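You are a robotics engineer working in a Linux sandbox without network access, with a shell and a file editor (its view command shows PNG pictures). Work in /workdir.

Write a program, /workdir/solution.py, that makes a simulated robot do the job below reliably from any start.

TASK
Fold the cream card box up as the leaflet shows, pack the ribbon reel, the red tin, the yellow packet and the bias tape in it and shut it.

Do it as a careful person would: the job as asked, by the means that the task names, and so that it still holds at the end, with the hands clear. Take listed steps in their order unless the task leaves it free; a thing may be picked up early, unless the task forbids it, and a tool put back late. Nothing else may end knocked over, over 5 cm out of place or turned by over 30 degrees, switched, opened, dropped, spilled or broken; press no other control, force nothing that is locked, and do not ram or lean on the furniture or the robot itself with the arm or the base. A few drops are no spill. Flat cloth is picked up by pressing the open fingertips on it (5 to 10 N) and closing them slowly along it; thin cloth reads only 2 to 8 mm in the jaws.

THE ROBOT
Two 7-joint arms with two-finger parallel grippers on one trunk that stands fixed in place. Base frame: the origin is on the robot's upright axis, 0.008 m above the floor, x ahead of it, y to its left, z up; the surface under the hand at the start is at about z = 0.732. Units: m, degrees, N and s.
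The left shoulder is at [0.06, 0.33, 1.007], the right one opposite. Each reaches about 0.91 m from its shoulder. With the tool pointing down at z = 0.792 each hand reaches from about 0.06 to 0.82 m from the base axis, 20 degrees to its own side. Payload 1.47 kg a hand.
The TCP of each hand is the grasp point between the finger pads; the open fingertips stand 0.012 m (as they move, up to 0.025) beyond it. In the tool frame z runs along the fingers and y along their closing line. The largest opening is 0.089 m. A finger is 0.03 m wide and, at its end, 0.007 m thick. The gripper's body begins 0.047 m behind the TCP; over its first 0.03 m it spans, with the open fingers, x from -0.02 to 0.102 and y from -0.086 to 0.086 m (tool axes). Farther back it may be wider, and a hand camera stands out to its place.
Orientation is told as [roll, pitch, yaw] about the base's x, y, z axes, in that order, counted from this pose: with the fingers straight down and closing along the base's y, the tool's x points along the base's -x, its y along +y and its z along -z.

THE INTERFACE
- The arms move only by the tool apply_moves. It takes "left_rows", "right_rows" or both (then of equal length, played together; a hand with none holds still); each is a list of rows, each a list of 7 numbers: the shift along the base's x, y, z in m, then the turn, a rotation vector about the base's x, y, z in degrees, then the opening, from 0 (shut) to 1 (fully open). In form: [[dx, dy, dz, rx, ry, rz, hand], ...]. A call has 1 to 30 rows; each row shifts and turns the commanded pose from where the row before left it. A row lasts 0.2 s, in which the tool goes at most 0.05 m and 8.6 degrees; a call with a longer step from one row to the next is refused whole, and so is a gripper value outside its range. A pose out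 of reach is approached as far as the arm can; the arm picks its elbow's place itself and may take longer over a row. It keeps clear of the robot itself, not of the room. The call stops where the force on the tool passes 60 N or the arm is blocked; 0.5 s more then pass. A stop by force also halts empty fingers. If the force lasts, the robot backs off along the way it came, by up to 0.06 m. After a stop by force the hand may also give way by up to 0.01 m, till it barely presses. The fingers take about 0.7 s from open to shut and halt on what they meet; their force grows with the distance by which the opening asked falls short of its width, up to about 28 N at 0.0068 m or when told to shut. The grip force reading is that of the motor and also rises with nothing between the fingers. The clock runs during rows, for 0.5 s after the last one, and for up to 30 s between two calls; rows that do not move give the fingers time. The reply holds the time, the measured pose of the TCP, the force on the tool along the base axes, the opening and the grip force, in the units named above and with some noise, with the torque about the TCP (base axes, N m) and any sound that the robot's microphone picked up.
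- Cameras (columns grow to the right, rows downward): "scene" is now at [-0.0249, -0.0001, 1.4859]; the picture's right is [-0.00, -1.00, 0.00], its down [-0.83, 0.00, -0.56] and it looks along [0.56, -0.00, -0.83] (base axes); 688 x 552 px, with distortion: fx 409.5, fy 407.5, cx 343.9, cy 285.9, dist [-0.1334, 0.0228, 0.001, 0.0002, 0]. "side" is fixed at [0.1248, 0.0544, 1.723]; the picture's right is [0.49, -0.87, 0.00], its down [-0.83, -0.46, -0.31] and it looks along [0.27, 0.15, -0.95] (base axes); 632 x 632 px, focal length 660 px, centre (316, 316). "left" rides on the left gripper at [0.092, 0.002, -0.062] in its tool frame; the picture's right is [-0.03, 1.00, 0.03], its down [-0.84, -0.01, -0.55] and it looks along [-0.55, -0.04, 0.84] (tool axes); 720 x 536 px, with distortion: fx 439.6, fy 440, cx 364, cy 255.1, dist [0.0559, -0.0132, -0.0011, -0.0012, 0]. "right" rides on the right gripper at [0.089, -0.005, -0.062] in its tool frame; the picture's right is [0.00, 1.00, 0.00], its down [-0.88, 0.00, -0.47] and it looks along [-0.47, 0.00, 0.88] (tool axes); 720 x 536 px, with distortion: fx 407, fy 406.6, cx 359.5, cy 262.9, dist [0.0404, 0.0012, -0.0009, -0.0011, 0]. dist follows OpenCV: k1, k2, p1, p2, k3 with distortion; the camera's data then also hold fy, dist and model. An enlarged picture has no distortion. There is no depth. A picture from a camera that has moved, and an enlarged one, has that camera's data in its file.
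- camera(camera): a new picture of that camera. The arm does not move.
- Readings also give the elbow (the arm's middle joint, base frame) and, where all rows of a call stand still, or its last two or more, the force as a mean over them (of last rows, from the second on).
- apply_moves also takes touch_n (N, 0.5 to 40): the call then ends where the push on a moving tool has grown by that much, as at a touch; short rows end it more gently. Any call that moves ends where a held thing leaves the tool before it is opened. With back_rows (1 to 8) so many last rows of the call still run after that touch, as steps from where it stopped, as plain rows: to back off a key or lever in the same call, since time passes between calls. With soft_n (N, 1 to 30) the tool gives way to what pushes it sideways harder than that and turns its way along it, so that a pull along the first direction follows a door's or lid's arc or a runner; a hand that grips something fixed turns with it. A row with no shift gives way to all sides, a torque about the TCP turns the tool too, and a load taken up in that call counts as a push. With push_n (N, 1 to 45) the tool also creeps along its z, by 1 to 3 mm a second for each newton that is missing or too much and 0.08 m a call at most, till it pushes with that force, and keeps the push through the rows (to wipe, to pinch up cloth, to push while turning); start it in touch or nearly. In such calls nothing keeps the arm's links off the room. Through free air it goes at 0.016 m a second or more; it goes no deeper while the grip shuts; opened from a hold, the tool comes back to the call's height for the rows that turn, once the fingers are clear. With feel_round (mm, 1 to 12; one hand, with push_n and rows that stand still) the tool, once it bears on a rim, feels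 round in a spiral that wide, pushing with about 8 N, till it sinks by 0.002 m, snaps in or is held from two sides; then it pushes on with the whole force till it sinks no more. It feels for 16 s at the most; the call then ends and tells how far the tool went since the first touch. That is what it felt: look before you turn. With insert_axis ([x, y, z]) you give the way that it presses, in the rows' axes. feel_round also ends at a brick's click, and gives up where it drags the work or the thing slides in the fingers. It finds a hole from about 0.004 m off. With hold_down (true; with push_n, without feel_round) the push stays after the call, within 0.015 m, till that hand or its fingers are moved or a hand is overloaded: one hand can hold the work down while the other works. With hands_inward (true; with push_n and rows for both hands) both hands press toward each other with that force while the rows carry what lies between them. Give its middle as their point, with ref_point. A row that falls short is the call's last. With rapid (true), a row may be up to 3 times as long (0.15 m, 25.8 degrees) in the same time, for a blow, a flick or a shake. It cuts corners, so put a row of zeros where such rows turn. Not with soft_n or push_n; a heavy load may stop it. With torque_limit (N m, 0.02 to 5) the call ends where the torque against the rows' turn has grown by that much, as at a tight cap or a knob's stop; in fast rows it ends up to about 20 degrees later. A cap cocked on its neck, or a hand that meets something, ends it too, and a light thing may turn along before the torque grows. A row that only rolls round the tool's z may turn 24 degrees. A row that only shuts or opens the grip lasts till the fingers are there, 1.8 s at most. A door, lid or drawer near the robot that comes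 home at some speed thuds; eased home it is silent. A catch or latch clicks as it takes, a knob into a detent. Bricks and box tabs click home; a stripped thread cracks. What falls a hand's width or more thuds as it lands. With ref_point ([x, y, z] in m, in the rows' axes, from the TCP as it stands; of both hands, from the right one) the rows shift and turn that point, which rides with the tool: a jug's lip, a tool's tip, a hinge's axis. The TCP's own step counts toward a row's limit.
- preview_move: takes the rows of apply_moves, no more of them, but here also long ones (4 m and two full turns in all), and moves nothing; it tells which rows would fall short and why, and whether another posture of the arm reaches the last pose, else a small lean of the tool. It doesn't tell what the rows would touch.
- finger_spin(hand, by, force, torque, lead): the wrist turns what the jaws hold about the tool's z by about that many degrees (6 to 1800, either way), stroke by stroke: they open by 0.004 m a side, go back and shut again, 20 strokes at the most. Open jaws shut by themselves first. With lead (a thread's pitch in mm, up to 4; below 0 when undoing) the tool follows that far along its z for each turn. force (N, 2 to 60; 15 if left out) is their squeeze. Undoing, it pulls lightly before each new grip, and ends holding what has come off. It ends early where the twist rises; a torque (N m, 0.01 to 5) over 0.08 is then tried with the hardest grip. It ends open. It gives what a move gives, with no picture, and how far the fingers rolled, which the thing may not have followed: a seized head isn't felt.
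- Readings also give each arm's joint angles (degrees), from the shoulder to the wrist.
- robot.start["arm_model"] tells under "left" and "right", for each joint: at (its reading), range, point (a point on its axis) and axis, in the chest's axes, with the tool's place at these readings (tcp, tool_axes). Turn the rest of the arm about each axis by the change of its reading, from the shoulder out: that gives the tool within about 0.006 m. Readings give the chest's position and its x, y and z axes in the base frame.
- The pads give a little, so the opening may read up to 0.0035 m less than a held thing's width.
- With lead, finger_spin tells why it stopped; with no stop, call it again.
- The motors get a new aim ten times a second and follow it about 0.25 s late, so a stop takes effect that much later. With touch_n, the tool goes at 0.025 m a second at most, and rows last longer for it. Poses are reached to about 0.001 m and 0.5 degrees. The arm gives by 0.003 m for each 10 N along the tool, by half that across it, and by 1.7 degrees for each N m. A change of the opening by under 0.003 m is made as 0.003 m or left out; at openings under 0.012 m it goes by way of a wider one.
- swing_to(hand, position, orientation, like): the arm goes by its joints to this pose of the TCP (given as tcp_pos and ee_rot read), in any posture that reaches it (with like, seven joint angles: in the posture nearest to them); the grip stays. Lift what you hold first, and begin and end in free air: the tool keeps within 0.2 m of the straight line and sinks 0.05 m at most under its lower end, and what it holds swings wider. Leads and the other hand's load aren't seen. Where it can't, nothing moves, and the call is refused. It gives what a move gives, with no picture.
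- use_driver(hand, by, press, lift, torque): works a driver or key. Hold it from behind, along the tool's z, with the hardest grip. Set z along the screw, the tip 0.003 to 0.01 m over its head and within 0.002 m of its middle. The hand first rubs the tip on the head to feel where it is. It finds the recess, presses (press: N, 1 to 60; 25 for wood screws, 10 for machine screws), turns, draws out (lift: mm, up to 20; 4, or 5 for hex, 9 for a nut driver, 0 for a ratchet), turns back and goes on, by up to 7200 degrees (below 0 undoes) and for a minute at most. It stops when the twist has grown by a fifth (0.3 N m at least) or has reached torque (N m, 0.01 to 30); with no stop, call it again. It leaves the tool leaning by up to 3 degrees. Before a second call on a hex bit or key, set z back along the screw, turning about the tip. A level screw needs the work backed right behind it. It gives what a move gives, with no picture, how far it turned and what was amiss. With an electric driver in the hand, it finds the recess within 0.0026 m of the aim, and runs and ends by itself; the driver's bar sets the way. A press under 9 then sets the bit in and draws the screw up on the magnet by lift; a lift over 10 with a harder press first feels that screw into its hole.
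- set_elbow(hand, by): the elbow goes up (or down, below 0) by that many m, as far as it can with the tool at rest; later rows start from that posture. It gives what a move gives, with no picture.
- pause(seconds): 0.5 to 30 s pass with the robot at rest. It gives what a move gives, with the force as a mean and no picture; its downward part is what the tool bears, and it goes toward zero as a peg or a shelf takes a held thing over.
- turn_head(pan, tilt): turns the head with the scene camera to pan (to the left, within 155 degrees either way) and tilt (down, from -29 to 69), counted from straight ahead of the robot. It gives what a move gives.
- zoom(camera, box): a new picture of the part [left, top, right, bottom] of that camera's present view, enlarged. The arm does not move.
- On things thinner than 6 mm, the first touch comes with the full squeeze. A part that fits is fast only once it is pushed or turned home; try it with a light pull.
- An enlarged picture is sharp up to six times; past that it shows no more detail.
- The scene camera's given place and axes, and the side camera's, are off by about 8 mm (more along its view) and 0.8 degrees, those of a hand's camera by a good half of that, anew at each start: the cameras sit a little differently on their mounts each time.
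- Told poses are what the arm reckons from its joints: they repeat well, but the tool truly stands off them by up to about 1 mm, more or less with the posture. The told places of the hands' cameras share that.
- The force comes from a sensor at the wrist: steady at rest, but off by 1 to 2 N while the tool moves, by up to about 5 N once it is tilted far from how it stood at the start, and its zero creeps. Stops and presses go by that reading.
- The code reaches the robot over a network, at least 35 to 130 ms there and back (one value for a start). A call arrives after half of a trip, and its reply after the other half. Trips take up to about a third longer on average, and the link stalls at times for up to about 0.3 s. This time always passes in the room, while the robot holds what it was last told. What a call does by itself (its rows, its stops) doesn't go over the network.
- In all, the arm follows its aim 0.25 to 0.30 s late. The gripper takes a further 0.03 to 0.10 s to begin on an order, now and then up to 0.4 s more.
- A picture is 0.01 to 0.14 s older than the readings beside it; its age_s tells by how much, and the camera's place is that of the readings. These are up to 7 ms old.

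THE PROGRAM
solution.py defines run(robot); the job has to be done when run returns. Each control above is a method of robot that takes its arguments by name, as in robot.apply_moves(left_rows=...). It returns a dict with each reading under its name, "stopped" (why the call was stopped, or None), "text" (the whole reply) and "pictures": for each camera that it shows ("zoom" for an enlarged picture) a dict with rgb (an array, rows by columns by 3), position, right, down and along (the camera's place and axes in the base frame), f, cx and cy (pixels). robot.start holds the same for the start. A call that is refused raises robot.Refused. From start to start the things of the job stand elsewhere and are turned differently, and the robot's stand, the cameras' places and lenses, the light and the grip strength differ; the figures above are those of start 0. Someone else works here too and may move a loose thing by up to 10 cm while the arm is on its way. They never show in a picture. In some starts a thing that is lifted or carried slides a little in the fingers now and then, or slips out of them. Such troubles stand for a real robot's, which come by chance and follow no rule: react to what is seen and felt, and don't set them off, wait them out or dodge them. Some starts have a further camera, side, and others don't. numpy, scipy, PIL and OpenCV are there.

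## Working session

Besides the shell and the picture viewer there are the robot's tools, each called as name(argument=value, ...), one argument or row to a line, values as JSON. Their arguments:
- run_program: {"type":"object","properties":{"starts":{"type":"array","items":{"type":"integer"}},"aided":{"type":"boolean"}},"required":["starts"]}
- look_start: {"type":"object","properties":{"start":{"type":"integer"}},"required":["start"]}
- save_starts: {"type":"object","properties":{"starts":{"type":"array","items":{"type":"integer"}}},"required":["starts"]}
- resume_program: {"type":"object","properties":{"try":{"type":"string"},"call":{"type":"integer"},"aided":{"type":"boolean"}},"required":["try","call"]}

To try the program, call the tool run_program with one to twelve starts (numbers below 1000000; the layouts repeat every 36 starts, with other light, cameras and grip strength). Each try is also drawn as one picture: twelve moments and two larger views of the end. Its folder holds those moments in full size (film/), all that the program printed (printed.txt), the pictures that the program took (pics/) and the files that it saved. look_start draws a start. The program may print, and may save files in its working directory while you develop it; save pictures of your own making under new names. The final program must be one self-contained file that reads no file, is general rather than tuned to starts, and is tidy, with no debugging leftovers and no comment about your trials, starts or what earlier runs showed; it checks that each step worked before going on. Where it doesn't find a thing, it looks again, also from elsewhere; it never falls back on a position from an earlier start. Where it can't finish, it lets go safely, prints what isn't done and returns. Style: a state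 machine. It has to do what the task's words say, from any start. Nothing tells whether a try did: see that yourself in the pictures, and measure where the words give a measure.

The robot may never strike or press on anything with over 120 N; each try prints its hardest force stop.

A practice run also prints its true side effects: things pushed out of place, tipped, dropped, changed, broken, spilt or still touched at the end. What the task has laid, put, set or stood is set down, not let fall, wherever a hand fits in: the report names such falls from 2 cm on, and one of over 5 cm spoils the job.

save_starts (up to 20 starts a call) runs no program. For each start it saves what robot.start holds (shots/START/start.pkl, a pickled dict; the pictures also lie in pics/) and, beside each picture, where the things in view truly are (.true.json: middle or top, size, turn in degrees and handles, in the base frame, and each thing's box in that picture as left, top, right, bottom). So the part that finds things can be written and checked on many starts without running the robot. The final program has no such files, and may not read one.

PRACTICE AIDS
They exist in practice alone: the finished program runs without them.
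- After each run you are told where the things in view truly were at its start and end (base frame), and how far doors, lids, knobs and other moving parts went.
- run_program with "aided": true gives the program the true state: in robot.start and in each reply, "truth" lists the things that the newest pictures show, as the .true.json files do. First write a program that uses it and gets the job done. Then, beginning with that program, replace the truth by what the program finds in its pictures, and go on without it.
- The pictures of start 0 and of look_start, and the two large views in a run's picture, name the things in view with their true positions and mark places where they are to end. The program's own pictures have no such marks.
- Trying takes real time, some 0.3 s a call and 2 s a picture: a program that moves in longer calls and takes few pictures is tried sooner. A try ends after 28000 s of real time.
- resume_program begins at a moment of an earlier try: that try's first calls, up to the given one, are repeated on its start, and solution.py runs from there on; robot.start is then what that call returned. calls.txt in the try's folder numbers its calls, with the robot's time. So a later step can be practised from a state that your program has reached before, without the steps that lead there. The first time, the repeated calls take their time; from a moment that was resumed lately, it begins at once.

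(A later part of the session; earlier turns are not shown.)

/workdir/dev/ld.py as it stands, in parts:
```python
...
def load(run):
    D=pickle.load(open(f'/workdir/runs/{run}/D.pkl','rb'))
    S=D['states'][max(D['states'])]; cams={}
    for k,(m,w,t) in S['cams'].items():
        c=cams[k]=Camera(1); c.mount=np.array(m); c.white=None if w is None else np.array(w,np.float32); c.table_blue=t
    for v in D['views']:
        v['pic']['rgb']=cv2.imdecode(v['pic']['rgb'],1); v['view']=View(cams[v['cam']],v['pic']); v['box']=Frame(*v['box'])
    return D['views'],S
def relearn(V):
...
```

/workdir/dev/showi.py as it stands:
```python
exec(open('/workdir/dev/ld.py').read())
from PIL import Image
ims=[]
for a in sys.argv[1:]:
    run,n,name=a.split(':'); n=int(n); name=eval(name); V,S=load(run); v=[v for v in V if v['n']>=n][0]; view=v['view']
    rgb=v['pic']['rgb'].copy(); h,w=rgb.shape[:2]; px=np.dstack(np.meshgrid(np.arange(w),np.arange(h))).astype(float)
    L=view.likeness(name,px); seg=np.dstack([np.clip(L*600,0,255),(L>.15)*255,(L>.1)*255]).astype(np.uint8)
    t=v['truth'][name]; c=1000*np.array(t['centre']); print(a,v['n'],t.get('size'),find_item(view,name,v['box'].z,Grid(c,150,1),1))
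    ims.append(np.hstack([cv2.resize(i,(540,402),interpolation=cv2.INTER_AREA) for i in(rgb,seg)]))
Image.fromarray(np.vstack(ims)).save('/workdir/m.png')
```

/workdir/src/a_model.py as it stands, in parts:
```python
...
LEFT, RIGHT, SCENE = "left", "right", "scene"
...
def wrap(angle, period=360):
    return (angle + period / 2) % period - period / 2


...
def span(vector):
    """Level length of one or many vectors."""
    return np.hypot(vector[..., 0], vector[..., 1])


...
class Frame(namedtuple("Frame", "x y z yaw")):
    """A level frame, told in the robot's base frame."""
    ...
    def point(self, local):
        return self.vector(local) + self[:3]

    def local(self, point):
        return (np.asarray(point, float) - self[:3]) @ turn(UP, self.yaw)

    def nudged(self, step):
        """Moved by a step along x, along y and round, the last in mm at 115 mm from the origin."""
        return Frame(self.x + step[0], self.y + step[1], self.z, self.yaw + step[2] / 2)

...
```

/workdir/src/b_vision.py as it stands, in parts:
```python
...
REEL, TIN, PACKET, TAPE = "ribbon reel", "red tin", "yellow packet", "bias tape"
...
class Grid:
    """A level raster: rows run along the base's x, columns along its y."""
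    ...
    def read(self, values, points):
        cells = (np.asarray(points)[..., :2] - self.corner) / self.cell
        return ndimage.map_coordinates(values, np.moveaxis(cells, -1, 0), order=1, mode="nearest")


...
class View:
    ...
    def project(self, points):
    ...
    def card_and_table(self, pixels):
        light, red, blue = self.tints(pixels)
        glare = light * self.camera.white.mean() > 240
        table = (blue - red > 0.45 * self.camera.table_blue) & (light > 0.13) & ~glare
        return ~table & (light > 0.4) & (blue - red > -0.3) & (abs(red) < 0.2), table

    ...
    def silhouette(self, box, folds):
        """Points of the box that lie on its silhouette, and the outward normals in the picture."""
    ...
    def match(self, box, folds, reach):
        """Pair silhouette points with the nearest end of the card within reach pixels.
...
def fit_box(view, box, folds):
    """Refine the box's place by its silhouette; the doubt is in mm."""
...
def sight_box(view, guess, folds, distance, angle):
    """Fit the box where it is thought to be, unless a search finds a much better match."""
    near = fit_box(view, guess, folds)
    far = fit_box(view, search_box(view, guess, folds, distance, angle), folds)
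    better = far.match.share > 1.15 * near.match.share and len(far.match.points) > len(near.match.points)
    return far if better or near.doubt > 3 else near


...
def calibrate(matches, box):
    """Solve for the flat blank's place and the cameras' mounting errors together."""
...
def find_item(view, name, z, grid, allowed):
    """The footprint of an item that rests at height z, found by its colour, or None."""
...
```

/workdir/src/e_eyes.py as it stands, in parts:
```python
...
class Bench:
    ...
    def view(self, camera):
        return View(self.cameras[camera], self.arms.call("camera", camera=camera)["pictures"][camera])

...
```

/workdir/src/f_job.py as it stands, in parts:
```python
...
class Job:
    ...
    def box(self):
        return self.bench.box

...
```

```bash
cd /workdir && cat src/c_arms.py; cat dev/ld.py; ls -d runs/* 2>/dev/null | tail -12; ls
```

```text
# ---------------------------------------------------------------- the arms

OPEN, SHUT = 88.9, 0.0
UPRIGHT = np.zeros(3)
SHOULDER = {LEFT: np.array([60.0, 330.0, 1007.0]), RIGHT: np.array([60.0, -330.0, 1007.0])}
JOINT_GIVE = np.array([1.3, 0.85, 0.7, 1.15, 2.5, 2.15, 2.0]) * 1e-6
TOOL_GIVE = 0.135
MAX_OFFSET = 35
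MAX_ROWS = 30


def tip_length(opening):
    """How far the fingertips stand beyond the TCP; the fingers swing on links."""
    return np.sqrt(55 ** 2 - (opening / 2 - 9) ** 2) - 30


def wrist_twist(hand, position, facing):
    """How far the hand is turned from facing away from its shoulder."""
    return wrap(facing - bearing(position - SHOULDER[hand]))


def within_reach(hand, position, reach):
    """The position, drawn toward the shoulder if it is too far off."""
    arm = (position - SHOULDER[hand]) * (1, 1, 0)
    return position - arm * max(0, 1 - reach / span(arm))


class Pose(namedtuple("Pose", "position facing lean opening")):
    """A TCP pose.  The hand's camera is on the side that it faces; lean is a
    level vector, in degrees, toward which the wrist leans over the fingers."""

    @classmethod
    def from_readings(cls, readings, hand):
        axes = Rotation.from_euler("xyz", readings[hand + "_ee_rot"], degrees=True).as_matrix()
        lean = heading(bearing(axes[:, 2])) * np.degrees(np.arctan2(span(axes[:, 2]), axes[2, 2]))
        facing = bearing(-axes[:, 0] @ turn(np.cross(UP, lean), 1))
        return cls(1000 * np.array(readings[hand + "_tcp_pos"]), facing, lean,
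                   1000 * readings[hand + "_width"])

    @property
    def axes(self):
        return turn(np.cross(UP, self.lean), 1) @ turn(UP, self.facing) @ np.diag([1, -1, -1])

    def shifted(self, shift):
        return self._replace(position=self.position + shift)

    def no_lower_than(self, z):
        return self.shifted(UP * max(0, z - self.position[2]))


class Tip(namedtuple("Tip", "frame facing opening lean aside", defaults=(SHUT, UPRIGHT, 0.0))):
    """A spot level with the fingertips, aside along the closing line, guided in some frame."""

    def at(self, point, **changes):
        tip = self._replace(**changes)
        pose = Pose(tip.frame.point(point), tip.frame.yaw + tip.facing,
                    tip.frame.vector(tip.lean), tip.opening)
        return pose.shifted(-pose.axes @ (0, tip.aside, tip_length(tip.opening)))

    def where(self, pose):
        return self.frame.local(pose.position + pose.axes @ (0, self.aside, tip_length(self.opening)))


class Arms:
    """Moves the hands along lists of poses and keeps track of what was last commanded."""

    def __init__(self, robot):
        self.robot, self.start = robot, robot.start
        self.readings = dict(robot.start)
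        self.aim = {hand: self.pose(hand) for hand in HANDS}
        self.carrying = False
        self.clicks = 0

    def call(self, control, **arguments):
        try:
            reply = getattr(self.robot, control)(**arguments)
        except self.robot.Refused as refusal:
            raise Setback(f"{control} was refused: {refusal}") from refusal
        self.readings.update(reply)
        for hand in HANDS:
            if hand + "_mean force" in reply:
                self.readings[hand + "_force"] = reply[hand + "_mean force"]
        self.clicks += str(reply.get("heard")).count("click")
        return reply

    def pose(self, hand):
        return Pose.from_readings(self.readings, hand)

    def force(self, hand):
        return np.array(self.readings[hand + "_force"])

    def grip(self, hand):
        return self.readings[hand + "_grasp_force"]

    def compliance(self, hand):
        """How far the hand gives way to a force, in mm/N, in the arm's present posture."""
        model = self.start["arm_model"][hand]
        turns = np.subtract(self.readings[hand + "_joint angles"], model["at"])
        frame, origin, joints = np.array(self.start["chest axes"]).T, np.zeros(3), []
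        for axis, point, angle in zip(model["axis"], 1000 * np.array(model["point"]), turns):
            pivot = origin + frame @ point
            joints.append((frame @ axis, pivot))
            frame = frame @ turn(axis, angle)
            origin = pivot - frame @ point
        tcp = origin + frame @ model["tcp"] * 1000
        jacobian = np.array([np.cross(axis, tcp - pivot) for axis, pivot in joints])
        along = self.pose(hand).axes[:, 2]
        return (jacobian.T * JOINT_GIVE) @ jacobian + TOOL_GIVE * (np.eye(3) + np.outer(along, along))

    def against(self, hand, pose, force):
        """What to command so that the hand stands at the pose while that force acts on it."""
        return pose.shifted(-self.compliance(hand) @ force)

    def bear(self, hand, force):
        """Correct the aim of a hand that presses on something, till it feels that force."""
        for _ in range(5):
            missing = force - self.force(hand)
            if np.linalg.norm(missing) < 2.5:
                return
            goal = self.against(hand, self.aim[hand], at_most(missing, 20))
            offset = goal.position - self.pose(hand).position
            goal = goal.shifted(at_most(offset, MAX_OFFSET) - offset)
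            if np.linalg.norm(goal.position - self.aim[hand].position) < 0.3:
                return
            self.move(hand, [goal], pace=5, settle=2)

    def resync(self, hand):
        self.aim[hand] = self.pose(hand)._replace(opening=self.aim[hand].opening)

    def track(self, hand, path, pace, swivel):
        """One pose for each row; turns go the way round that the wrist allows."""
        poses = [self.aim[hand]]
        for goal in path:
            start = poses[-1]
            shift, tilt = goal.position - start.position, goal.lean - start.lean
            spin = wrap(goal.facing - start.facing)
            if abs(spin) > 30:
                twist = (wrist_twist(hand, goal.position, goal.facing)
                         - wrist_twist(hand, start.position, start.facing))
                spin = twist + wrap(spin - twist)
            rows = max(np.linalg.norm(shift) / pace, np.hypot(spin, span(tilt)) / swivel)
            for share in np.linspace(0, 1, max(1, int(np.ceil(rows - 1e-6))) + 1)[1:]:
                poses.append(Pose(start.position + share * shift, start.facing + share * spin,
                                  start.lean + share * tilt, goal.opening))
        return poses[1:]

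    def rows(self, hand, poses):
        return [[*((b.position - a.position) / 1000).tolist(),
                 *Rotation.from_matrix(b.axes @ a.axes.T).as_rotvec(degrees=True).tolist(),
                 float(np.clip(b.opening / OPEN, 0, 1))]
                for a, b in zip([self.aim[hand]] + poses, poses)]

    def move_both(self, paths, pace=40, swivel=8, settle=0, **options):
        """Play the hands' paths together, then stand for some rows.  True if a touch ended it."""
        tracks = {hand: self.track(hand, path, pace, swivel) for hand, path in paths.items()}
        count = max(map(len, tracks.values())) + settle
        tracks = {hand: track + track[-1:] * (count - len(track)) for hand, track in tracks.items()}
        rows = {hand + "_rows": self.rows(hand, track[:MAX_ROWS]) for hand, track in tracks.items()}
        reply = self.call("apply_moves", **rows, **options)
        stop = re.search(r"stopped in row (\d+)", reply["text"])
        played = min(count, int(stop[1]) if stop else MAX_ROWS)
        self.aim.update({hand: track[played - 1] for hand, track in tracks.items()})
        if reply["stopped"]:
            if self.take_stop(reply, list(paths)):
                return True
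            played = min(played, count - 1)
        elif "out of reach" in reply["text"]:
            self.take_shortfall(paths)
        rest = {hand: track[played:] for hand, track in tracks.items()}
        return played < count and self.move_both(rest, pace, swivel, **options)

    def move(self, hand, path, **options):
        return self.move_both({hand: path}, **options)

    def take_stop(self, reply, moving):
        """A stop resets the commanded poses, and so also ends the other hand's press."""
        slack = {hand: [self.aim[hand]] for hand in HANDS if hand not in moving and self.lag(hand) > 8}
        if slack:
            self.call("pause", seconds=0.5)
            slack = {hand: path for hand, path in slack.items() if self.force(hand)[2] < 12}
        for hand in moving + list(slack):
            self.resync(hand)
        touched = "as much as was asked" in reply["text"]
        if not touched and (self.carrying or "held thing left" not in reply["text"]):
            raise Setback(f"the move was stopped: {reply['stopped']}")
        if slack:
            self.move_both(slack, pace=5)
        return touched

    def take_shortfall(self, moving):
        short = [hand for hand in moving if self.lag(hand) > 15]
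        for hand in moving:
            self.resync(hand)
        if short:
            raise Setback(f"the {short[0]} hand could not get there")

    def lag(self, hand):
        return np.linalg.norm(self.pose(hand).position - self.aim[hand].position)

    def rise(self, hand, z):
        self.move(hand, [self.aim[hand].no_lower_than(z)])

    def travel(self, hand, goal, z):
        """Go up to height z, across, and down to a goal in free air."""
        above = goal.no_lower_than(z)
        self.move(hand, [self.aim[hand].no_lower_than(z)] * 2 + [above], settle=1)
        if self.lag(hand) > 1.5:
            self.resync(hand)
        if np.linalg.norm(goal.position - self.aim[hand].position) > 0.1:
            self.move(hand, [goal], pace=20)

    def stand_aside(self, hand):
        """Swing the hand beside its shoulder, out of the head's view and with the elbow up."""
        side = np.sign(SHOULDER[hand][1])
        self.call("swing_to", hand=hand, position=[0.28, 0.47 * side, 1.02],
                  orientation=[0, 0, -90 * side], like=[-33, -44, 0, 145, 0, 79, 57])
        self.resync(hand)
import sys,pickle,cv2,numpy as np
sys.path.insert(0,'/workdir')
import glob
src=''.join(open(f).read() for f in sorted(glob.glob('/workdir/src/*.py')))
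exec(compile(src,'src','exec'))
np.set_printoptions(precision=1,suppress=True,linewidth=200)
def load(run):
    D=pickle.load(open(f'/workdir/runs/{run}/D.pkl','rb'))
    S=D['states'][max(D['states'])]; cams={}
    for k,(m,w,t) in S['cams'].items():
        c=cams[k]=Camera(1); c.mount=np.array(m); c.white=None if w is None else np.array(w,np.float32); c.table_blue=t
    for v in D['views']:
        v['pic']['rgb']=cv2.imdecode(v['pic']['rgb'],1); v['view']=View(cams[v['cam']],v['pic']); v['box']=Frame(*v['box'])
    return D['views'],S
def relearn(V):
    first=True
    for v in V:
        if 'survey' not in v['where'] or v['n']>40: continue
        if v['cam']=='scene':
            if first: ahead = abs(WORKSPACE.xy - (560, 120)).max(-1) <= 260; v['view'].learn_colours(ahead,ahead); first=False
        else:
            fb=distance_from_blank(v['box']); v['view'].learn_colours(fb<-25,fb<90)
runs/075_start8
runs/075_start9
runs/076_start49
runs/076_start50
runs/076_start52
runs/076_start53
runs/076_start54
runs/076_start55
runs/076_start56
runs/076_start57
runs/076_start59
runs/076_start60
bak
build.sh
dev
last.sh
lastn.sh
lg.sh
lg2.sh
m.png
m2.png
mont.py
pics
runs
shots
solution.py
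src
start0
summ.py
```

```bash
cd /workdir && python3 dev/showi.py 076_start50:284:TAPE 076_start50:288:TAPE 076_start49:292:TAPE 076_start49:298:TAPE
```

```text
076_start50:284:TAPE 284 [0.066, 0.032, 0.017] Item(name='bias tape', centre=array([574.5,  32.4, 744.1]), length=np.float64(63.43376159667969), width=np.float64(31.647897720336914), yaw=80.31127166748047)
076_start50:288:TAPE 288 [0.066, 0.032, 0.017] Item(name='bias tape', centre=array([581.4,  24.3, 744.1]), length=np.float64(66.44384765625), width=np.float64(25.788105010986328), yaw=84.09380340576172)
076_start49:292:TAPE 292 [0.075, 0.037, 0.017] Item(name='bias tape', centre=array([769.1, -78.9, 749.7]), length=np.float64(75.06883239746094), width=np.float64(61.46232223510742), yaw=33.6900634765625)
076_start49:298:TAPE 298 [0.075, 0.037, 0.017] Item(name='bias tape', centre=array([769.1, -80.2, 749.7]), length=np.float64(74.3133544921875), width=np.float64(61.88199234008789), yaw=30.963754653930664)
```

View /workdir/m.png

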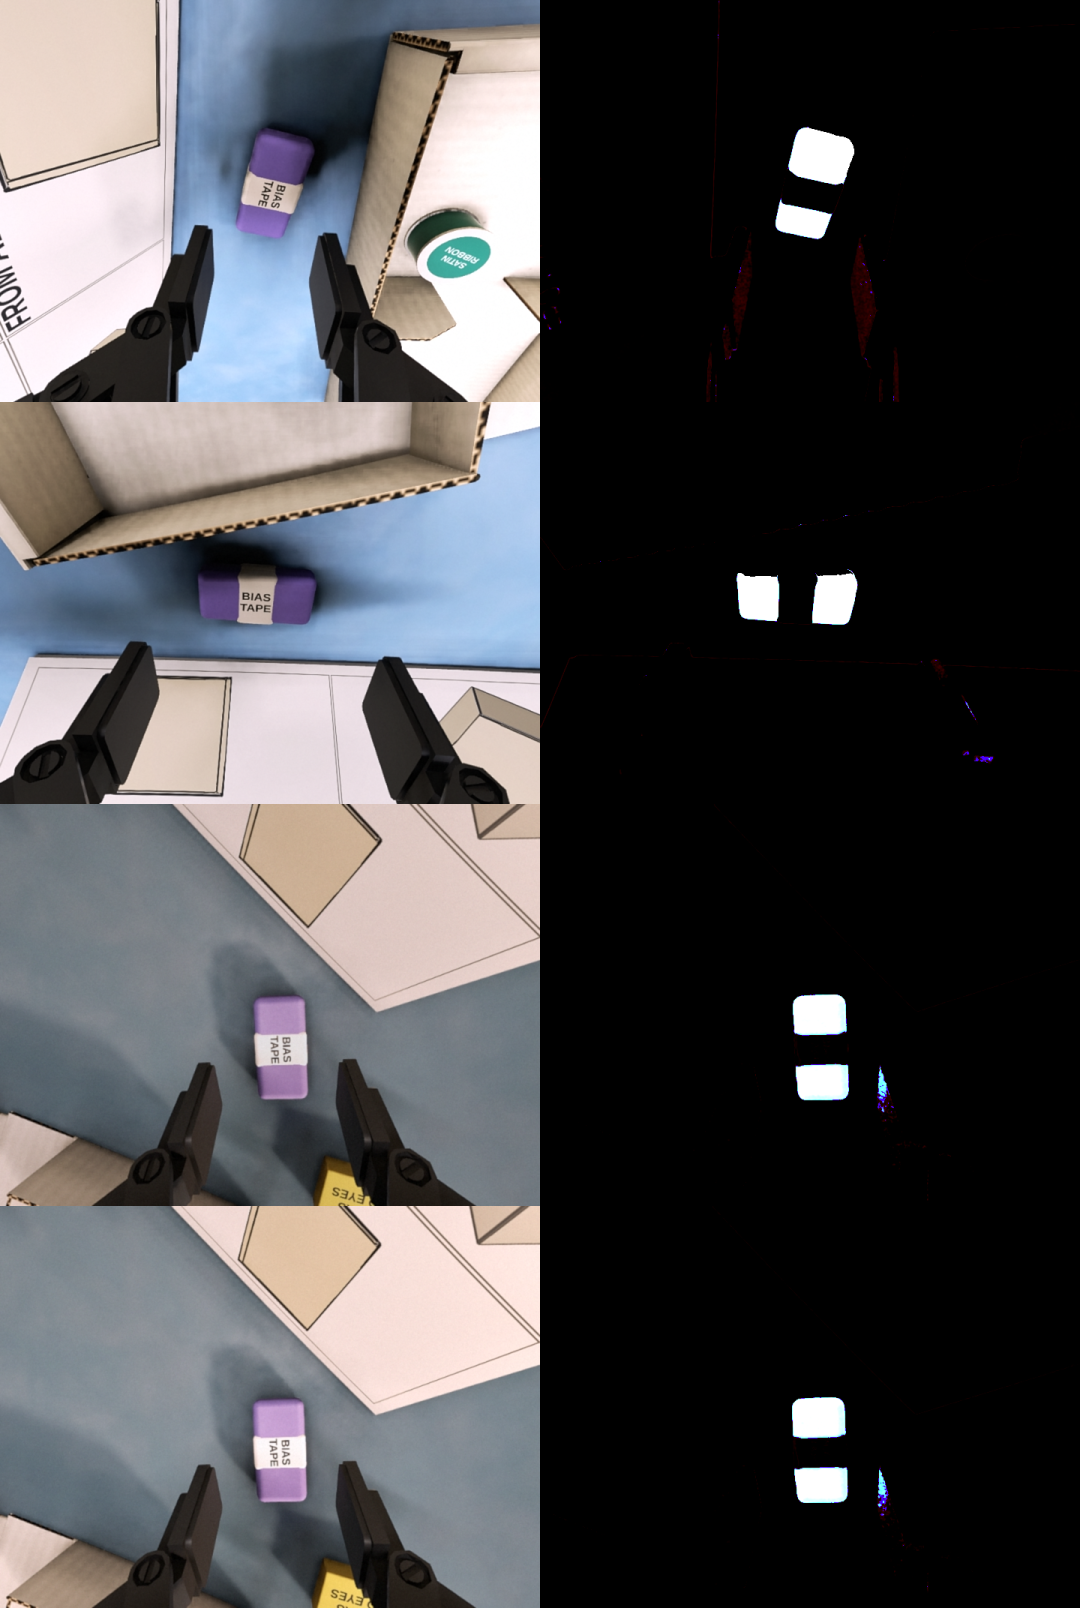

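```bash
cd /workdir && cat dev/trace.py && cat dev/titems.py && cat lg.sh lg2.sh lastn.sh && grep -n "state pack" runs/076_start50/log.txt | head -3 && sed -n '/state pack/,$p' runs/076_start50/log.txt | cut -c1-220 | sed -n 20,60p
```

```text
# ======== development tracing (not part of the final program)
import sys, pickle, traceback, time
np.set_printoptions(precision=1, suppress=True, linewidth=200)
_NAMES=dict(zip(['right side','left side','right front ear','left front ear','right back ear','left back ear','front wall','wall top','inner wall','back wall','lid','right lid wing','left lid wing','lid flap'],'Sr Sl EFr EFl EBr EBl F T I B L Wr Wl Fl'.split()))
_T={}; _prev={}; _V=[]; _job=[None]; _n=[0]
def _f(a,p=0): return ','.join('%.*f'%(p,x) for x in a)
_call=Arms.call
def _traced(self,control,**kw):
    r=_call(self,control,**kw); _n[0]+=1; job=_job[0]
    tr=r.get('truth') or []
    for t in tr if isinstance(tr,list) else tr['things']: _T[t['name']]=t
    st=[f for f in traceback.extract_stack()[:-1] if f.name not in('move','move_both','<listcomp>','play','view')]
    o='%d %s:%d %s'%(_n[0],st[-1].name,st[-1].lineno,'' if control=='apply_moves' else control)
    for h in HANDS:
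        if h+'_rows' in kw or control=='pause':
            p=self.pose(h); o+=' %s(%s) w%.1f F(%s)'%(h[0],_f(job.box.local(p.position+p.axes[:,2]*tip_length(p.opening)),1),p.opening,_f(job.force(h),1))
            if self.grip(h)>1 and 20<p.opening<85: o+=' g%.1f'%self.grip(h)
    for n,k in _NAMES.items():
        t=_T.get('cream card box '+n)
        if t and abs(t['now']-_prev.get(k,0))>1.5: o+=' %s=%.0f'%(k,t['now']); _prev[k]=t['now']
    t=_T.get('cream card box')
    if t:
        e=np.r_[job.box.local(1000*np.array(t['centre']))[:2],wrap(t['yaw']-job.box.yaw,180),t['tilt']]
        if abs(e-_prev.get('e',0)).max()>.9: o+=' box(%s)'%_f(e,1); _prev['e']=e
    for l in r['text'].split('\n'):
        if l.startswith(('stopped','heard')) or 'out of reach' in l: o+=' !touch' if 'as much as' in l else ' !!'+l[:140]
    print(o)
    for k,p in (r.get('pictures') or {}).items():
        _V.append(dict(n=_n[0],cam=kw['camera'],pic={**p,'rgb':cv2.imencode('.png',p['rgb'])[1]},truth=dict(_T),box=tuple(job.box),folds=dict(job.bench.folds),where=[f.name for f in st[-4:]]))
    return r
Arms.call=_traced
def _spy(name,fmt):
    g=globals()[name]
    def w(*a,**k):
        r=g(*a,**k); print('  #',name,fmt(r)); return r
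    globals()[name]=w
def _sb(r):
    t=_T.get('cream card box'); e=' err(%s)'%_f(np.r_[r.box.local(1000*np.array(t['centre']))[:2],wrap(t['yaw']-r.box.yaw,180)],1) if t else ''
    return '%s n%d share %.2f doubt %.1f%s'%(_f(r.box,1),len(r.match.points),r.match.share,r.doubt,e)
_spy('sight_box',_sb); _spy('calibrate',lambda r:_f([*r[0],r[1]],2)); _spy('choose_place',_f); _mf=measure_fold; _spy('measure_fold',lambda r:'%d'%r)
_mi=Bench.measure_items
def _measure(self,view):
    seen=_mi(self,view); o=''
    for n in seen:
        it=self.items[n]; t=_T.get(n); o+=' %s(%s|%.0fx%.0f%s)'%(n.split()[1],_f(self.box.local(it.centre)[:2]),it.length,it.width,' e%.0f'%span(it.centre-1000*np.array(t['centre'])) if t else '')
    print('  # items',o); return seen
Bench.measure_items=_measure
for _s in list(State)[:-1]:
    def _mk(name):
        g=getattr(Job,name)
        def w(self): print('==',name,'call',_n[0],'t',self.arms.readings['time_s']); _save(self,name); return g(self)
        return w
    setattr(Job,_s.name.lower(),_mk(_s.name.lower()))
_S={}
def _save(job,name):
    b=job.bench
    _S[_n[0]]=dict(state=name,box=tuple(map(float,b.box)),folds=dict(b.folds),items={n:(i.centre.tolist(),*map(float,i[2:])) for n,i in b.items.items()},cams={k:(c.mount.tolist(),None if c.white is None else c.white.tolist(),None if c.white is None else float(c.table_blue)) for k,c in b.cameras.items()},
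        room=None if b.room is None else cv2.imencode('.png',(b.room>0).astype(np.uint8))[1].tobytes(),aim={h:[np.array(x).tolist() for x in p] for h,p in job.arms.aim.items()},seats={h:[np.array(x).tolist() for x in p] for h,p in job.seats.items()})
RESUME=None; STOP=None
def run(robot):
    sys.stdout=open('log.txt','w',buffering=1)
    job=_job[0]=Job(robot); state=State.SURVEY
    if RESUME:
        R=min(RESUME,key=lambda R:sum(span(np.array(R['aim'][h][0])-job.arms.pose(h).position) for h in HANDS)); b=job.bench; state=State[R['state'].upper()]; b.box=Frame(*R['box']); b.folds=R['folds']; _n[0]=R['n']
        b.items={n:Item(n,np.array(v[0]),*v[1:]) for n,v in R['items'].items()}
        for k,(m,w,t) in R['cams'].items():
            c=b.cameras[k]=Camera(1); c.mount=np.array(m); c.white=np.array(w,np.float32); c.table_blue=t
        b.room=WORKSPACE.distance(cv2.imdecode(np.frombuffer(R['room'],np.uint8),0)==0)
        P=lambda v:Pose(np.array(v[0]),v[1],np.array(v[2]),v[3])
        job.arms.aim={h:P(v) for h,v in R['aim'].items()}; job.seats={h:P(v) for h,v in R['seats'].items()}
    if STOP: setattr(Job,STOP,lambda self:State.DONE)
    try: job.run(state)
    except Exception: traceback.print_exc(file=sys.stdout)
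    print('END',' '.join('%s=%.0f'%(k,_T['cream card box '+n]['now']) for n,k in _NAMES.items() if 'cream card box '+n in _T))
    pickle.dump(dict(views=_V,states=_S),open('D.pkl','wb'))
def ONCE():
    def r(self,state): raise RuntimeError('no retry')
    Job.recover=r
exec(open('/workdir/dev/ld.py').read())
import os
from collections import defaultdict
E=defaultdict(list); pat=sys.argv[1] if len(sys.argv)>1 else '05[5-9]*'
for d in sorted(glob.glob(f'/workdir/runs/{pat}/D.pkl')):
    run=d.split('/')[-2]; V,S=load(run)
    room=WORKSPACE.distance(cv2.imdecode(np.frombuffer(S['room'],np.uint8),0)==0)
    for v in V:
        if not ({'pick','pack','overview'}&set(v['where'])): continue
        view=v['view']
        for n in SLOTS:
            t=v['truth'].get(n)
            if not t: continue
            c=1000*np.array(t['centre']); size=1000*np.array(t['size'])
            if not view.shows(c+UP*10,size[:2].max()/2+6): continue
            g=Grid(c,150,1) if v['cam']!='scene' else Grid((550,0),500,2)
            it=find_item(view,n,c[2]-size[2]/2,g,WORKSPACE.read(room,g.xy)>-5)
            if not it or span(it.centre-c)>(4.5 if v['cam']!='scene' else 12) or (v['cam']!='scene' and abs(it.width-size[:2].min())>5): print(run,v['n'],v['cam'],v['where'][-2:],n,it and ((it.centre-c)[:2],round(it.length),round(it.width)),size)
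            elif v['cam']!='scene': E[n].append((span(it.centre-c),it.length-size[:2].max(),it.width-size[:2].min(),0 if n in ROUND else wrap(it.yaw-t['yaw']-90*(size[1]>size[0]),180),size[2]))
for n,e in E.items(): e=np.array(e); print(n,len(e),e.mean(0),e.min(0),e.max(0))
#!/bin/bash
# lg.sh [run dir|-] [from regex] [lines]: condensed log
cd /workdir; D=runs/$1; [ -d "$D" -a -n "$1" ] || D=$(ls -d runs/* | tail -1); echo $D
sed -n "/${2:-.}/,\$p" $D/log.txt | grep -vE "^[0-9]+ (travel|view_from|stand_aside|rise|overview):[0-9]+ [^=!b]*$|^    |^  File" | cut -c1-170 | head -${3:-100}
#!/bin/bash
# lg2.sh: very condensed log of the last run
cd /workdir; ./lg.sh "${1:--}" "${2:-.}" ${3:-100} | sed -E 's/^([0-9]+) [a-z_]+:[0-9]+ +/\1 /; s/ w8[0-9]\.[0-9]| w9[0-9]\.[0-9]//; s/\.[0-9]([,)])/\1/g' | cut -c1-120
#!/bin/bash
cd /workdir; date; N=$(ls runs | tail -1 | cut -d_ -f1); for D in runs/${N}_*; do echo == $D $(wc -l < $D/calls.txt) calls; grep -E "${1:-Setback|END|Error|limit at|blocked|Not done|The box is}" $D/log.txt | cut -c1-150 | uniq -c; done
```

```bash
cd /workdir && grep -nE "^(27[5-9]|28[0-9]|29[0-9]) |# items" runs/076_start50/log.txt | awk -F: '$1>=0' | cut -c1-150 | sed -n 10,50p; grep -E "calibrate" runs/076_start50/log.txt; cat > dev/t1.py <<'E'
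exec(open('/workdir/dev/ld.py').read())
V,S=load('076_start50')
print({k:np.array(c[0]) for k,c in S['cams'].items()})
for v in V:
    if 270<v['n']<300 and v['cam']!='scene':
        t=v['truth'][TAPE]; c=1000*np.array(t['centre']); it=find_item(v['view'],TAPE,v['box'].z,Grid(c,150,1),1)
        print(v['n'],c,t['yaw'],t.get('tilt'),it and (it.centre,round(it.length),round(it.width),round(it.yaw)),v['view'].eye)
E
python3 dev/t1.py
```

```text
337:  # items  reel(28,40|48x48 e9) tape(145,-6|63x32 e6)
338:  # items  reel(28,40|48x48 e10) tape(145,-6|63x32 e6)
339:275 travel:664  r(144.6,-9.1,116.6) w86.7 F(-0.2,0.5,0.4)
340:276 travel:664  r(143.9,-8.2,116.8) w86.7 F(-0.3,0.1,0.3)
341:277 travel:668  r(144.9,-6.0,71.3) w86.7 F(-0.5,-0.1,0.5)
342:278 pick:1403 camera
343:  # items 
344:  # items 
345:279 stand_aside:673 swing_to
346:280 stand_aside:673 swing_to
347:281 overview:835 camera
348:282 travel:664  r(146.3,-10.4,106.9) w44.1 F(-0.5,0.0,0.2)
349:283 travel:668  r(146.0,-10.3,64.8) w44.1 F(-0.6,-0.0,0.1)
350:284 pick:1403 camera
351:  # items  reel(28,40|48x48 e10) tape(144,-6|63x32 e6)
352:  # items  reel(28,40|48x48 e9) tape(144,-6|63x32 e6)
353:285 travel:664  r(144.2,-8.1,117.5) w87.6 F(-0.6,0.2,0.3)
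354:286 travel:664  r(143.4,-6.8,117.8) w87.6 F(-0.6,0.2,0.4)
355:287 travel:668  r(142.9,-6.2,71.8) w87.6 F(-0.5,0.1,0.5)
356:288 pick:1403 camera
357:  # items 
359:289 let_go:1018  l(-112.8,474.7,251.5) w0.0 F(0.2,0.1,0.6)
360:290 let_go:1018  r(142.9,-26.5,247.7) w87.6 F(-0.8,0.2,0.1)
361:291 stand_aside:673 swing_to
362:292 stand_aside:673 swing_to
363:293 overview:835 camera
366:294 travel:664  r(0.8,-59.8,177.8) w87.6 F(-0.5,0.0,0.5) box(-0.9,0.5,0.1,0.0)
367:295 view_from:827 camera
369:  # items  reel(29,39|47x47 e8) tape(142,-6|63x30 e6)
370:296 travel:664  r(123.9,-11.9,125.2) w87.6 F(-0.4,0.2,0.5) box(-0.1,-6.2,0.1,0.0)
371:297 travel:664  r(140.8,-5.4,117.1) w87.6 F(-0.3,0.0,0.3)
372:298 travel:668  r(140.8,-5.1,107.7) w87.6 F(-0.4,0.1,0.5)
373:299 view_from:827 camera
374:  # items  tape(147,-15|66x28 e6)
379:  # items  reel(29,40|48x48 e9) tape(145,-7|63x33 e6)
380:  # items  reel(29,40|49x49 e9) tape(145,-7|63x33 e6)
385:  # items 
386:  # items 
393:  # items  reel(27,40|48x48 e10) tape(144,-6|63x32 e7)
394:  # items  reel(28,41|48x48 e10) tape(144,-6|64x32 e6)
399:  # items  tape(150,-15|67x28 e9)
  # calibrate 380.56,40.74,744.14,-3.72,0.69
  # calibrate 380.41,40.70,744.14,-3.77,0.99
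  # calibrate 380.07,40.72,744.14,-3.90,0.72
  # calibrate 380.02,40.71,744.14,-3.91,0.61
{'scene': array([ 1.4,  1. , -6.2,  0.2, -0.9, -0.3]), 'left': array([ 5.4,  1.7,  1.2, -0.4,  0. ,  0.2]), 'right': array([-0.7,  9.2, -4. , -0.3, -0.1,  0.1])}
274 [573.  26. 753.] 80.0 0 (array([575.1,  32.1, 744.1]), 63, 32, 80) [577.8 -58.2 907.2]
278 [573.  26. 753.] 80.0 0 (array([581.2,  24.2, 744.1]), 67, 27, 85) [492.7  40.9 901.9]
284 [573.  26. 753.] 80.0 0 (array([574.5,  32.4, 744.1]), 63, 32, 80) [583.4 -54.1 905.9]
288 [573.  26. 753.] 80.0 0 (array([581.4,  24.3, 744.1]), 66, 26, 84) [491.5  39.9 902.1]
295 [573.  26. 753.] 80.0 0 (array([572.4,  31.9, 744.1]), 63, 30, 80) [ 450.1 -121.5 1008.4]
299 [573.  26. 753.] 80.0 0 (array([580.1,  24.1, 744.1]), 67, 28, 84) [489.3  41.  938.5]
```

```bash
cd /workdir && grep -E "sight_box|calibrate|camera|zoom" runs/076_start50/log.txt | cut -c1-130 | head -64; cat dev/show.py
```

```text
3 overview:835 camera
4 close_up:816 zoom box(-14.9,-20.8,-1.0,0.0)
11 view_from:827 camera
13 view_from:827 camera
16 view_from:827 camera
  # sight_box 386.7,54.9,744.1,-3.4 n334 share 0.98 doubt 0.5 err(-6.8,-15.3,-0.6)
  # sight_box 383.2,25.1,744.1,-4.1 n179 share 0.53 doubt 1.4 err(-5.3,14.6,0.1)
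  # sight_box 384.1,42.6,744.1,-4.2 n183 share 1.00 doubt 0.6 err(-4.9,-3.0,0.2)
  # sight_box 374.2,40.4,744.1,-4.2 n258 share 0.96 doubt 0.7 err(4.9,-0.0,0.2)
  # calibrate 380.56,40.74,744.14,-3.72,0.69
  # calibrate 380.41,40.70,744.14,-3.77,0.99
  # calibrate 380.07,40.72,744.14,-3.90,0.72
  # calibrate 380.02,40.71,744.14,-3.91,0.61
20 view_from:827 camera
23 pick:1403 camera
34 view_from:827 camera
37 pick:1403 camera
47 view_from:827 camera
  # sight_box 379.8,41.5,744.1,-3.9 n243 share 1.00 doubt 0.4 err(-0.8,-0.5,-0.1)
58 view_from:827 camera
  # sight_box 339.4,40.6,744.1,5.3 n210 share 0.84 doubt 0.4 err(-0.5,-0.5,-0.3)
61 view_from:827 camera
  # sight_box 339.3,40.2,744.1,5.2 n230 share 0.92 doubt 0.4 err(-0.4,-0.2,-0.2)
68 view_from:827 camera
  # sight_box 339.4,40.5,744.1,5.2 n213 share 0.85 doubt 0.4 err(-0.5,-0.4,-0.2)
81 view_from:827 camera
  # sight_box 338.3,39.7,744.1,6.2 n178 share 0.70 doubt 0.6 err(-0.3,-0.6,-0.2)
96 view_from:827 camera
  # sight_box 338.2,39.8,744.1,5.4 n140 share 0.52 doubt 0.8 err(-0.3,-0.8,-0.4)
105 view_from:827 camera
  # sight_box 338.0,39.6,744.1,5.4 n154 share 0.61 doubt 0.8 err(-0.0,-0.6,-0.4)
114 view_from:827 camera
  # sight_box 337.7,39.7,744.1,5.4 n179 share 0.74 doubt 0.7 err(0.2,-0.7,-0.4)
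119 view_from:827 camera
  # sight_box 338.6,45.6,744.1,5.7 n240 share 0.76 doubt 0.7 err(-1.2,-5.5,-0.7)
127 view_from:827 camera
  # sight_box 338.8,45.7,744.1,5.6 n197 share 0.63 doubt 0.8 err(-1.5,-6.6,-0.6)
136 view_from:827 camera
  # sight_box 338.7,45.6,744.1,5.6 n181 share 0.59 doubt 0.6 err(-1.4,-6.5,-0.6)
145 view_from:827 camera
  # sight_box 338.5,45.6,744.1,5.6 n201 share 0.66 doubt 0.5 err(-1.1,-6.6,-0.6)
179 view_from:827 camera
  # sight_box 338.5,44.6,744.1,5.5 n237 share 0.85 doubt 0.9 err(-0.1,-5.6,-0.5)
187 view_from:827 camera
  # sight_box 433.2,19.9,744.1,5.7 n212 share 0.74 doubt 1.3 err(-3.3,-0.6,-0.7)
189 view_from:827 camera
  # sight_box 431.3,19.4,744.1,5.1 n202 share 0.98 doubt 0.8 err(-1.4,-0.3,-0.1)
196 view_from:827 camera
  # sight_box 431.3,19.3,744.1,5.1 n198 share 0.97 doubt 0.8 err(-1.4,-0.2,-0.1)
209 view_from:827 camera
  # sight_box 431.6,19.4,744.1,5.2 n196 share 0.96 doubt 0.9 err(-0.6,-0.4,-0.2)
223 view_from:827 camera
  # sight_box 430.9,19.5,744.1,4.9 n185 share 0.95 doubt 0.9 err(-0.9,-0.4,0.1)
227 view_from:827 camera
  # sight_box 431.0,19.9,744.1,5.0 n178 share 0.91 doubt 0.9 err(-1.0,-0.8,0.0)
234 view_from:827 camera
  # sight_box 431.1,20.0,744.1,4.9 n186 share 0.90 doubt 0.9 err(-1.2,-0.9,0.1)
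251 view_from:827 camera
  # sight_box 430.2,26.1,744.1,4.8 n223 share 0.79 doubt 1.0 err(0.3,-6.2,0.2)
254 view_from:827 camera
257 pick:1403 camera
266 view_from:827 camera
  # sight_box 430.3,26.2,744.1,4.8 n219 share 0.78 doubt 1.0 err(0.2,-6.2,0.2)
270 view_from:827 camera
exec(open('/workdir/dev/ld.py').read())
from PIL import Image
# show.py run:n ...  (n = -1 for the last)
ims=[]
for a in sys.argv[1:]:
    run,n=a.split(':'); n=int(n); V,S=load(run); v=V[n] if n<0 else [v for v in V if v['n']>=n][0]; view=v['view']
    rgb=v['pic']['rgb'].copy(); h,w=rgb.shape[:2]; px=np.dstack(np.meshgrid(np.arange(w),np.arange(h))).astype(float)
    card,table=view.card_and_table(px); seg=np.dstack([card*255,card*255,table*255]).astype(np.uint8)
    p,_=view.silhouette(v['box'],v['folds']); m=view.match(v['box'],v['folds'],6)
    for q in view.project(v['box'].point(p)): cv2.circle(rgb,tuple(map(int,q)),1,(255,0,0),-1)
    for q in m.found: cv2.circle(rgb,tuple(map(int,q)),2,(0,255,0),-1)
    print(a,v['n'],view.camera.white,view.camera.table_blue,m.share)
    ims.append(np.hstack([cv2.resize(i,(600,447),interpolation=cv2.INTER_AREA) for i in(rgb,seg)]))
Image.fromarray(np.vstack(ims)).save('/workdir/m.png')
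```

```bash
cd /workdir && cat > dev/t1.py <<'E'
exec(open('/workdir/dev/ld.py').read())
from PIL import Image
V,S=load('076_start50'); v=[v for v in V if v['n']==11][0]; view=v['view']; box=Frame(380.02,40.71,744.14,-3.91)
rgb=v['pic']['rgb'].copy(); h,w=rgb.shape[:2]; px=np.dstack(np.meshgrid(np.arange(w),np.arange(h))).astype(float)
card,table=view.card_and_table(px); seg=np.dstack([card*255,card*255,table*255]).astype(np.uint8)
p,_=view.silhouette(box,{}); m=view.match(box,{},3); print(m.share)
for q in view.project(box.point(p)): cv2.circle(rgb,tuple(map(int,q)),1,(255,0,0),-1)
for q in m.found: cv2.circle(rgb,tuple(map(int,q)),2,(0,255,0),-1)
Image.fromarray(np.hstack([rgb,seg])).save('/workdir/m.png')
E
python3 dev/t1.py
```

```text
0.7655786350148368
```

View /workdir/m.png

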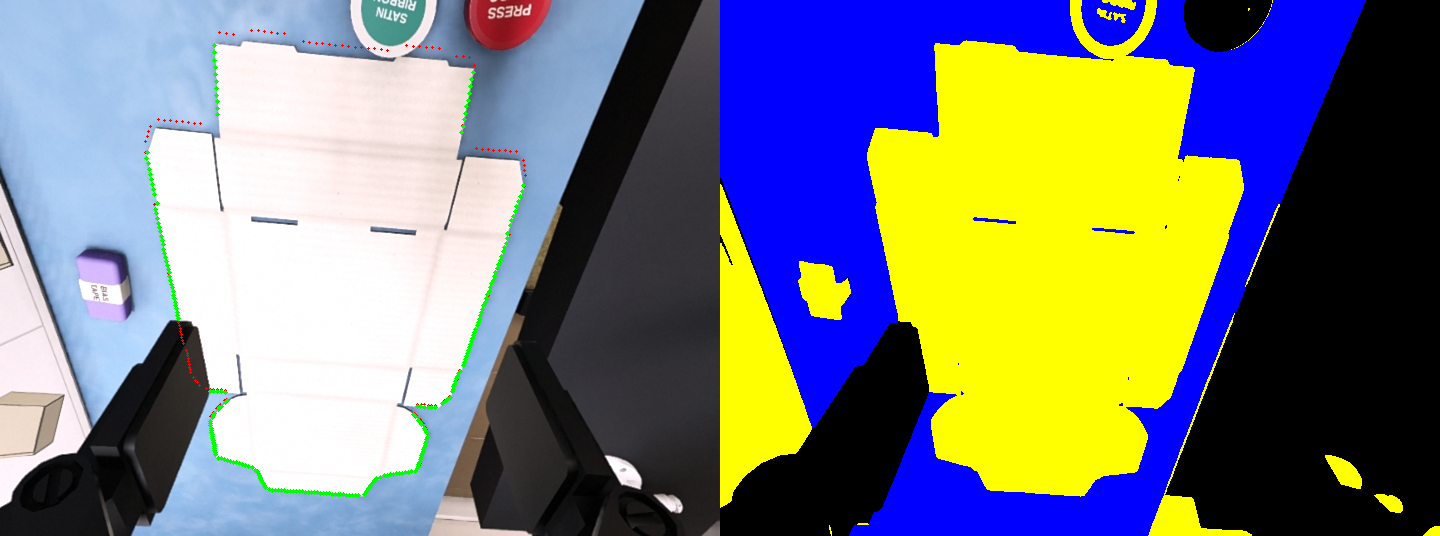

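```bash
cd /workdir && ls runs/*/D.pkl | wc -l && nproc && cat > dev/tcal.py <<'E'
exec(open('/workdir/dev/ld.py').read())
from multiprocessing import Pool
def cal2(matches, box, scale):
    cameras = list(dict.fromkeys(match.view.camera for match in matches))
    def misfit(values):
        for camera, mount in zip(cameras, values[3:].reshape(-1, 6)):
            camera.mount = mount * camera.slack
        return np.concatenate([match.misfit(box.nudged(values)) / 3 for match in matches] + [values[:3] / 100, values[3:]])
    result = least_squares(misfit, np.zeros(3 + 6 * len(cameras)))
    return box.nudged(result.x), 3 * np.sqrt(np.mean(misfit(result.x) ** 2))
def one(run):
    try: V,S=load(run)
    except Exception as e: return
    sv=[v for v in V if 'survey' in v['where'] and v['n']<=17]
    if len(sv)<5: return
    out=run
    for mode in (0,1):
        for v in V: v['view'].camera.mount=np.zeros(6); v['view'].camera.slack=np.array([8,8,8,.8,.8,.8])*(1 if v['cam']=='scene' else .6)
        relearn(sv)
        views=[v['view'] for v in sv[1:5]]; box=sv[4]['box']
        if mode==0: matches=[sight_box(view,box,{},45,3).match for view in views]; R=(8,5,3,3)
        else: matches=[view.match(sight_box(view,box,{},45,3).box,{},20) for view in views]; R=(16,8,4,3,3)
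        for reach in R:
            box,misfit=calibrate([m for m in matches if m.share>.3],box); matches=[view.match(box,{},reach) for view in views]
        t=sv[4]['truth']['cream card box']; e=np.r_[box.local(1000*np.array(t['centre']))[:2],wrap(t['yaw']-box.yaw,180)]
        worst={LEFT:0,RIGHT:0}
        for v in [v for v in V if 'locate' in v['where']][::2]:
            s=fit_box(v['view'],v['box'],v['folds']); t=v['truth']['cream card box']
            if s.match.share>.5: worst[v['cam']]=max(worst[v['cam']],span(s.box.local(1000*np.array(t['centre']))))
        out+=' | e%.1f m%.2f sh %s L%.1f R%.1f'%(span(e),misfit,' '.join('%.2f'%m.share for m in matches),worst[LEFT],worst[RIGHT])
    return out
runs=[d.split('/')[-2] for p in sys.argv[1:] for d in sorted(glob.glob(f'/workdir/runs/{p}/D.pkl'))]
with Pool(4) as p:
    for o in p.imap(one,runs):
        if o: print(o,flush=True)
E
time OMP_NUM_THREADS=1 python3 dev/tcal.py '076*' '075*' '067*'
```

```text
79
2
076_start49 | e0.8 m0.36 sh 0.95 0.83 0.92 0.81 L2.9 R3.3 | e0.8 m0.36 sh 0.95 0.83 0.92 0.81 L2.8 R3.3
076_start50 | e1.2 m0.61 sh 0.98 0.77 1.00 0.98 L1.4 R6.6 | e1.2 m0.38 sh 0.98 0.92 1.00 0.98 L1.4 R1.5
076_start52 | e1.9 m0.43 sh 0.93 0.89 0.96 0.79 L1.9 R1.9 | e1.9 m0.42 sh 0.93 0.90 0.96 0.79 L1.9 R1.9
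076_start53 | e1.6 m0.49 sh 0.94 0.60 0.70 0.87 L3.0 R3.3 | e1.6 m0.49 sh 0.94 0.61 0.70 0.87 L3.0 R3.3
076_start54 | e1.6 m0.50 sh 1.00 0.92 1.00 0.93 L1.5 R1.6 | e1.6 m0.46 sh 1.00 0.92 1.00 0.92 L1.6 R1.6
076_start55 | e1.8 m0.33 sh 1.00 0.93 1.00 0.92 L1.3 R1.7 | e1.8 m0.33 sh 1.00 0.93 1.00 0.92 L1.3 R1.7
076_start56 | e0.2 m0.39 sh 0.99 1.00 1.00 1.00 L2.6 R2.0 | e0.2 m0.39 sh 0.99 1.00 1.00 1.00 L2.6 R2.0
076_start57 | e0.8 m0.37 sh 0.99 1.00 0.77 0.92 L1.4 R1.4 | e0.8 m0.37 sh 0.99 1.00 0.77 0.92 L1.4 R1.4
076_start59 | e0.7 m0.37 sh 1.00 1.00 1.00 0.91 L1.7 R1.1 | e0.7 m0.37 sh 1.00 1.00 1.00 0.91 L1.7 R1.1
076_start60 | e1.4 m0.33 sh 0.99 0.97 0.76 0.95 L1.5 R1.6 | e1.4 m0.33 sh 0.99 0.97 0.76 0.95 L1.5 R1.6
075_start10 | e0.7 m0.37 sh 1.00 0.98 0.98 1.00 L1.2 R2.4 | e0.7 m0.37 sh 1.00 0.98 0.98 1.00 L1.2 R2.4
075_start11 | e0.7 m0.39 sh 1.00 0.99 0.89 0.93 L1.4 R1.2 | e0.7 m0.40 sh 1.00 0.99 0.89 0.93 L1.4 R1.2
075_start2 | e0.5 m0.54 sh 1.00 0.96 1.00 0.87 L1.0 R1.7 | e0.5 m0.53 sh 1.00 0.96 1.00 0.87 L1.0 R1.7
075_start4 | e0.7 m0.44 sh 0.94 0.93 1.00 1.00 L1.1 R1.7 | e0.7 m0.44 sh 0.94 0.93 1.00 1.00 L1.1 R1.7
075_start5 | e0.6 m0.32 sh 1.00 1.00 1.00 1.00 L1.2 R1.8 | e0.6 m0.32 sh 1.00 1.00 1.00 1.00 L1.2 R1.7
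075_start6 | e1.3 m0.43 sh 1.00 0.95 1.00 0.99 L2.1 R1.8 | e1.3 m0.43 sh 1.00 0.95 1.00 0.99 L2.1 R1.8
075_start8 | e1.4 m0.45 sh 0.90 1.00 0.93 0.93 L1.9 R3.5 | e1.4 m0.45 sh 0.90 1.00 0.93 0.93 L1.9 R3.5
075_start9 | e1.6 m0.38 sh 0.94 0.81 0.86 0.65 L2.4 R2.4 | e1.6 m0.38 sh 0.94 0.81 0.86 0.65 L2.4 R2.4
067_start0 | e0.9 m0.33 sh 0.94 0.98 0.99 0.99 L1.0 R2.3 | e0.9 m0.33 sh 0.94 0.98 0.99 0.99 L1.0 R2.3
067_start1 | e1.2 m0.34 sh 1.00 0.91 0.99 0.87 L1.1 R1.1 | e1.2 m0.34 sh 1.00 0.91 0.99 0.87 L1.1 R1.1
067_start12 | e0.8 m0.40 sh 1.00 0.89 1.00 0.91 L1.3 R1.0 | e0.8 m0.40 sh 1.00 0.89 1.00 0.91 L1.3 R1.0
067_start15 | e1.0 m0.30 sh 1.00 1.00 1.00 1.00 L1.9 R2.3 | e1.0 m0.30 sh 1.00 1.00 1.00 1.00 L1.9 R2.3
067_start22 | e0.8 m0.34 sh 1.00 0.92 1.00 0.92 L1.6 R4.4 | e0.8 m0.34 sh 1.00 0.92 1.00 0.92 L1.6 R4.4
067_start3 | e0.8 m0.42 sh 1.00 0.87 1.00 1.00 L1.6 R2.2 | e0.8 m0.41 sh 1.00 0.87 1.00 1.00 L1.6 R2.2
067_start33 | e0.8 m0.37 sh 0.97 0.97 0.93 0.94 L1.3 R1.3 | e0.8 m0.37 sh 0.97 0.97 0.93 0.94 L1.3 R1.3
067_start7 | e0.8 m0.45 sh 0.98 0.84 0.84 0.76 L1.5 R1.6 | e0.8 m0.45 sh 0.98 0.84 0.84 0.76 L1.5 R1.6
real	0m45.301s
user	1m26.196s
sys	0m2.188s
```

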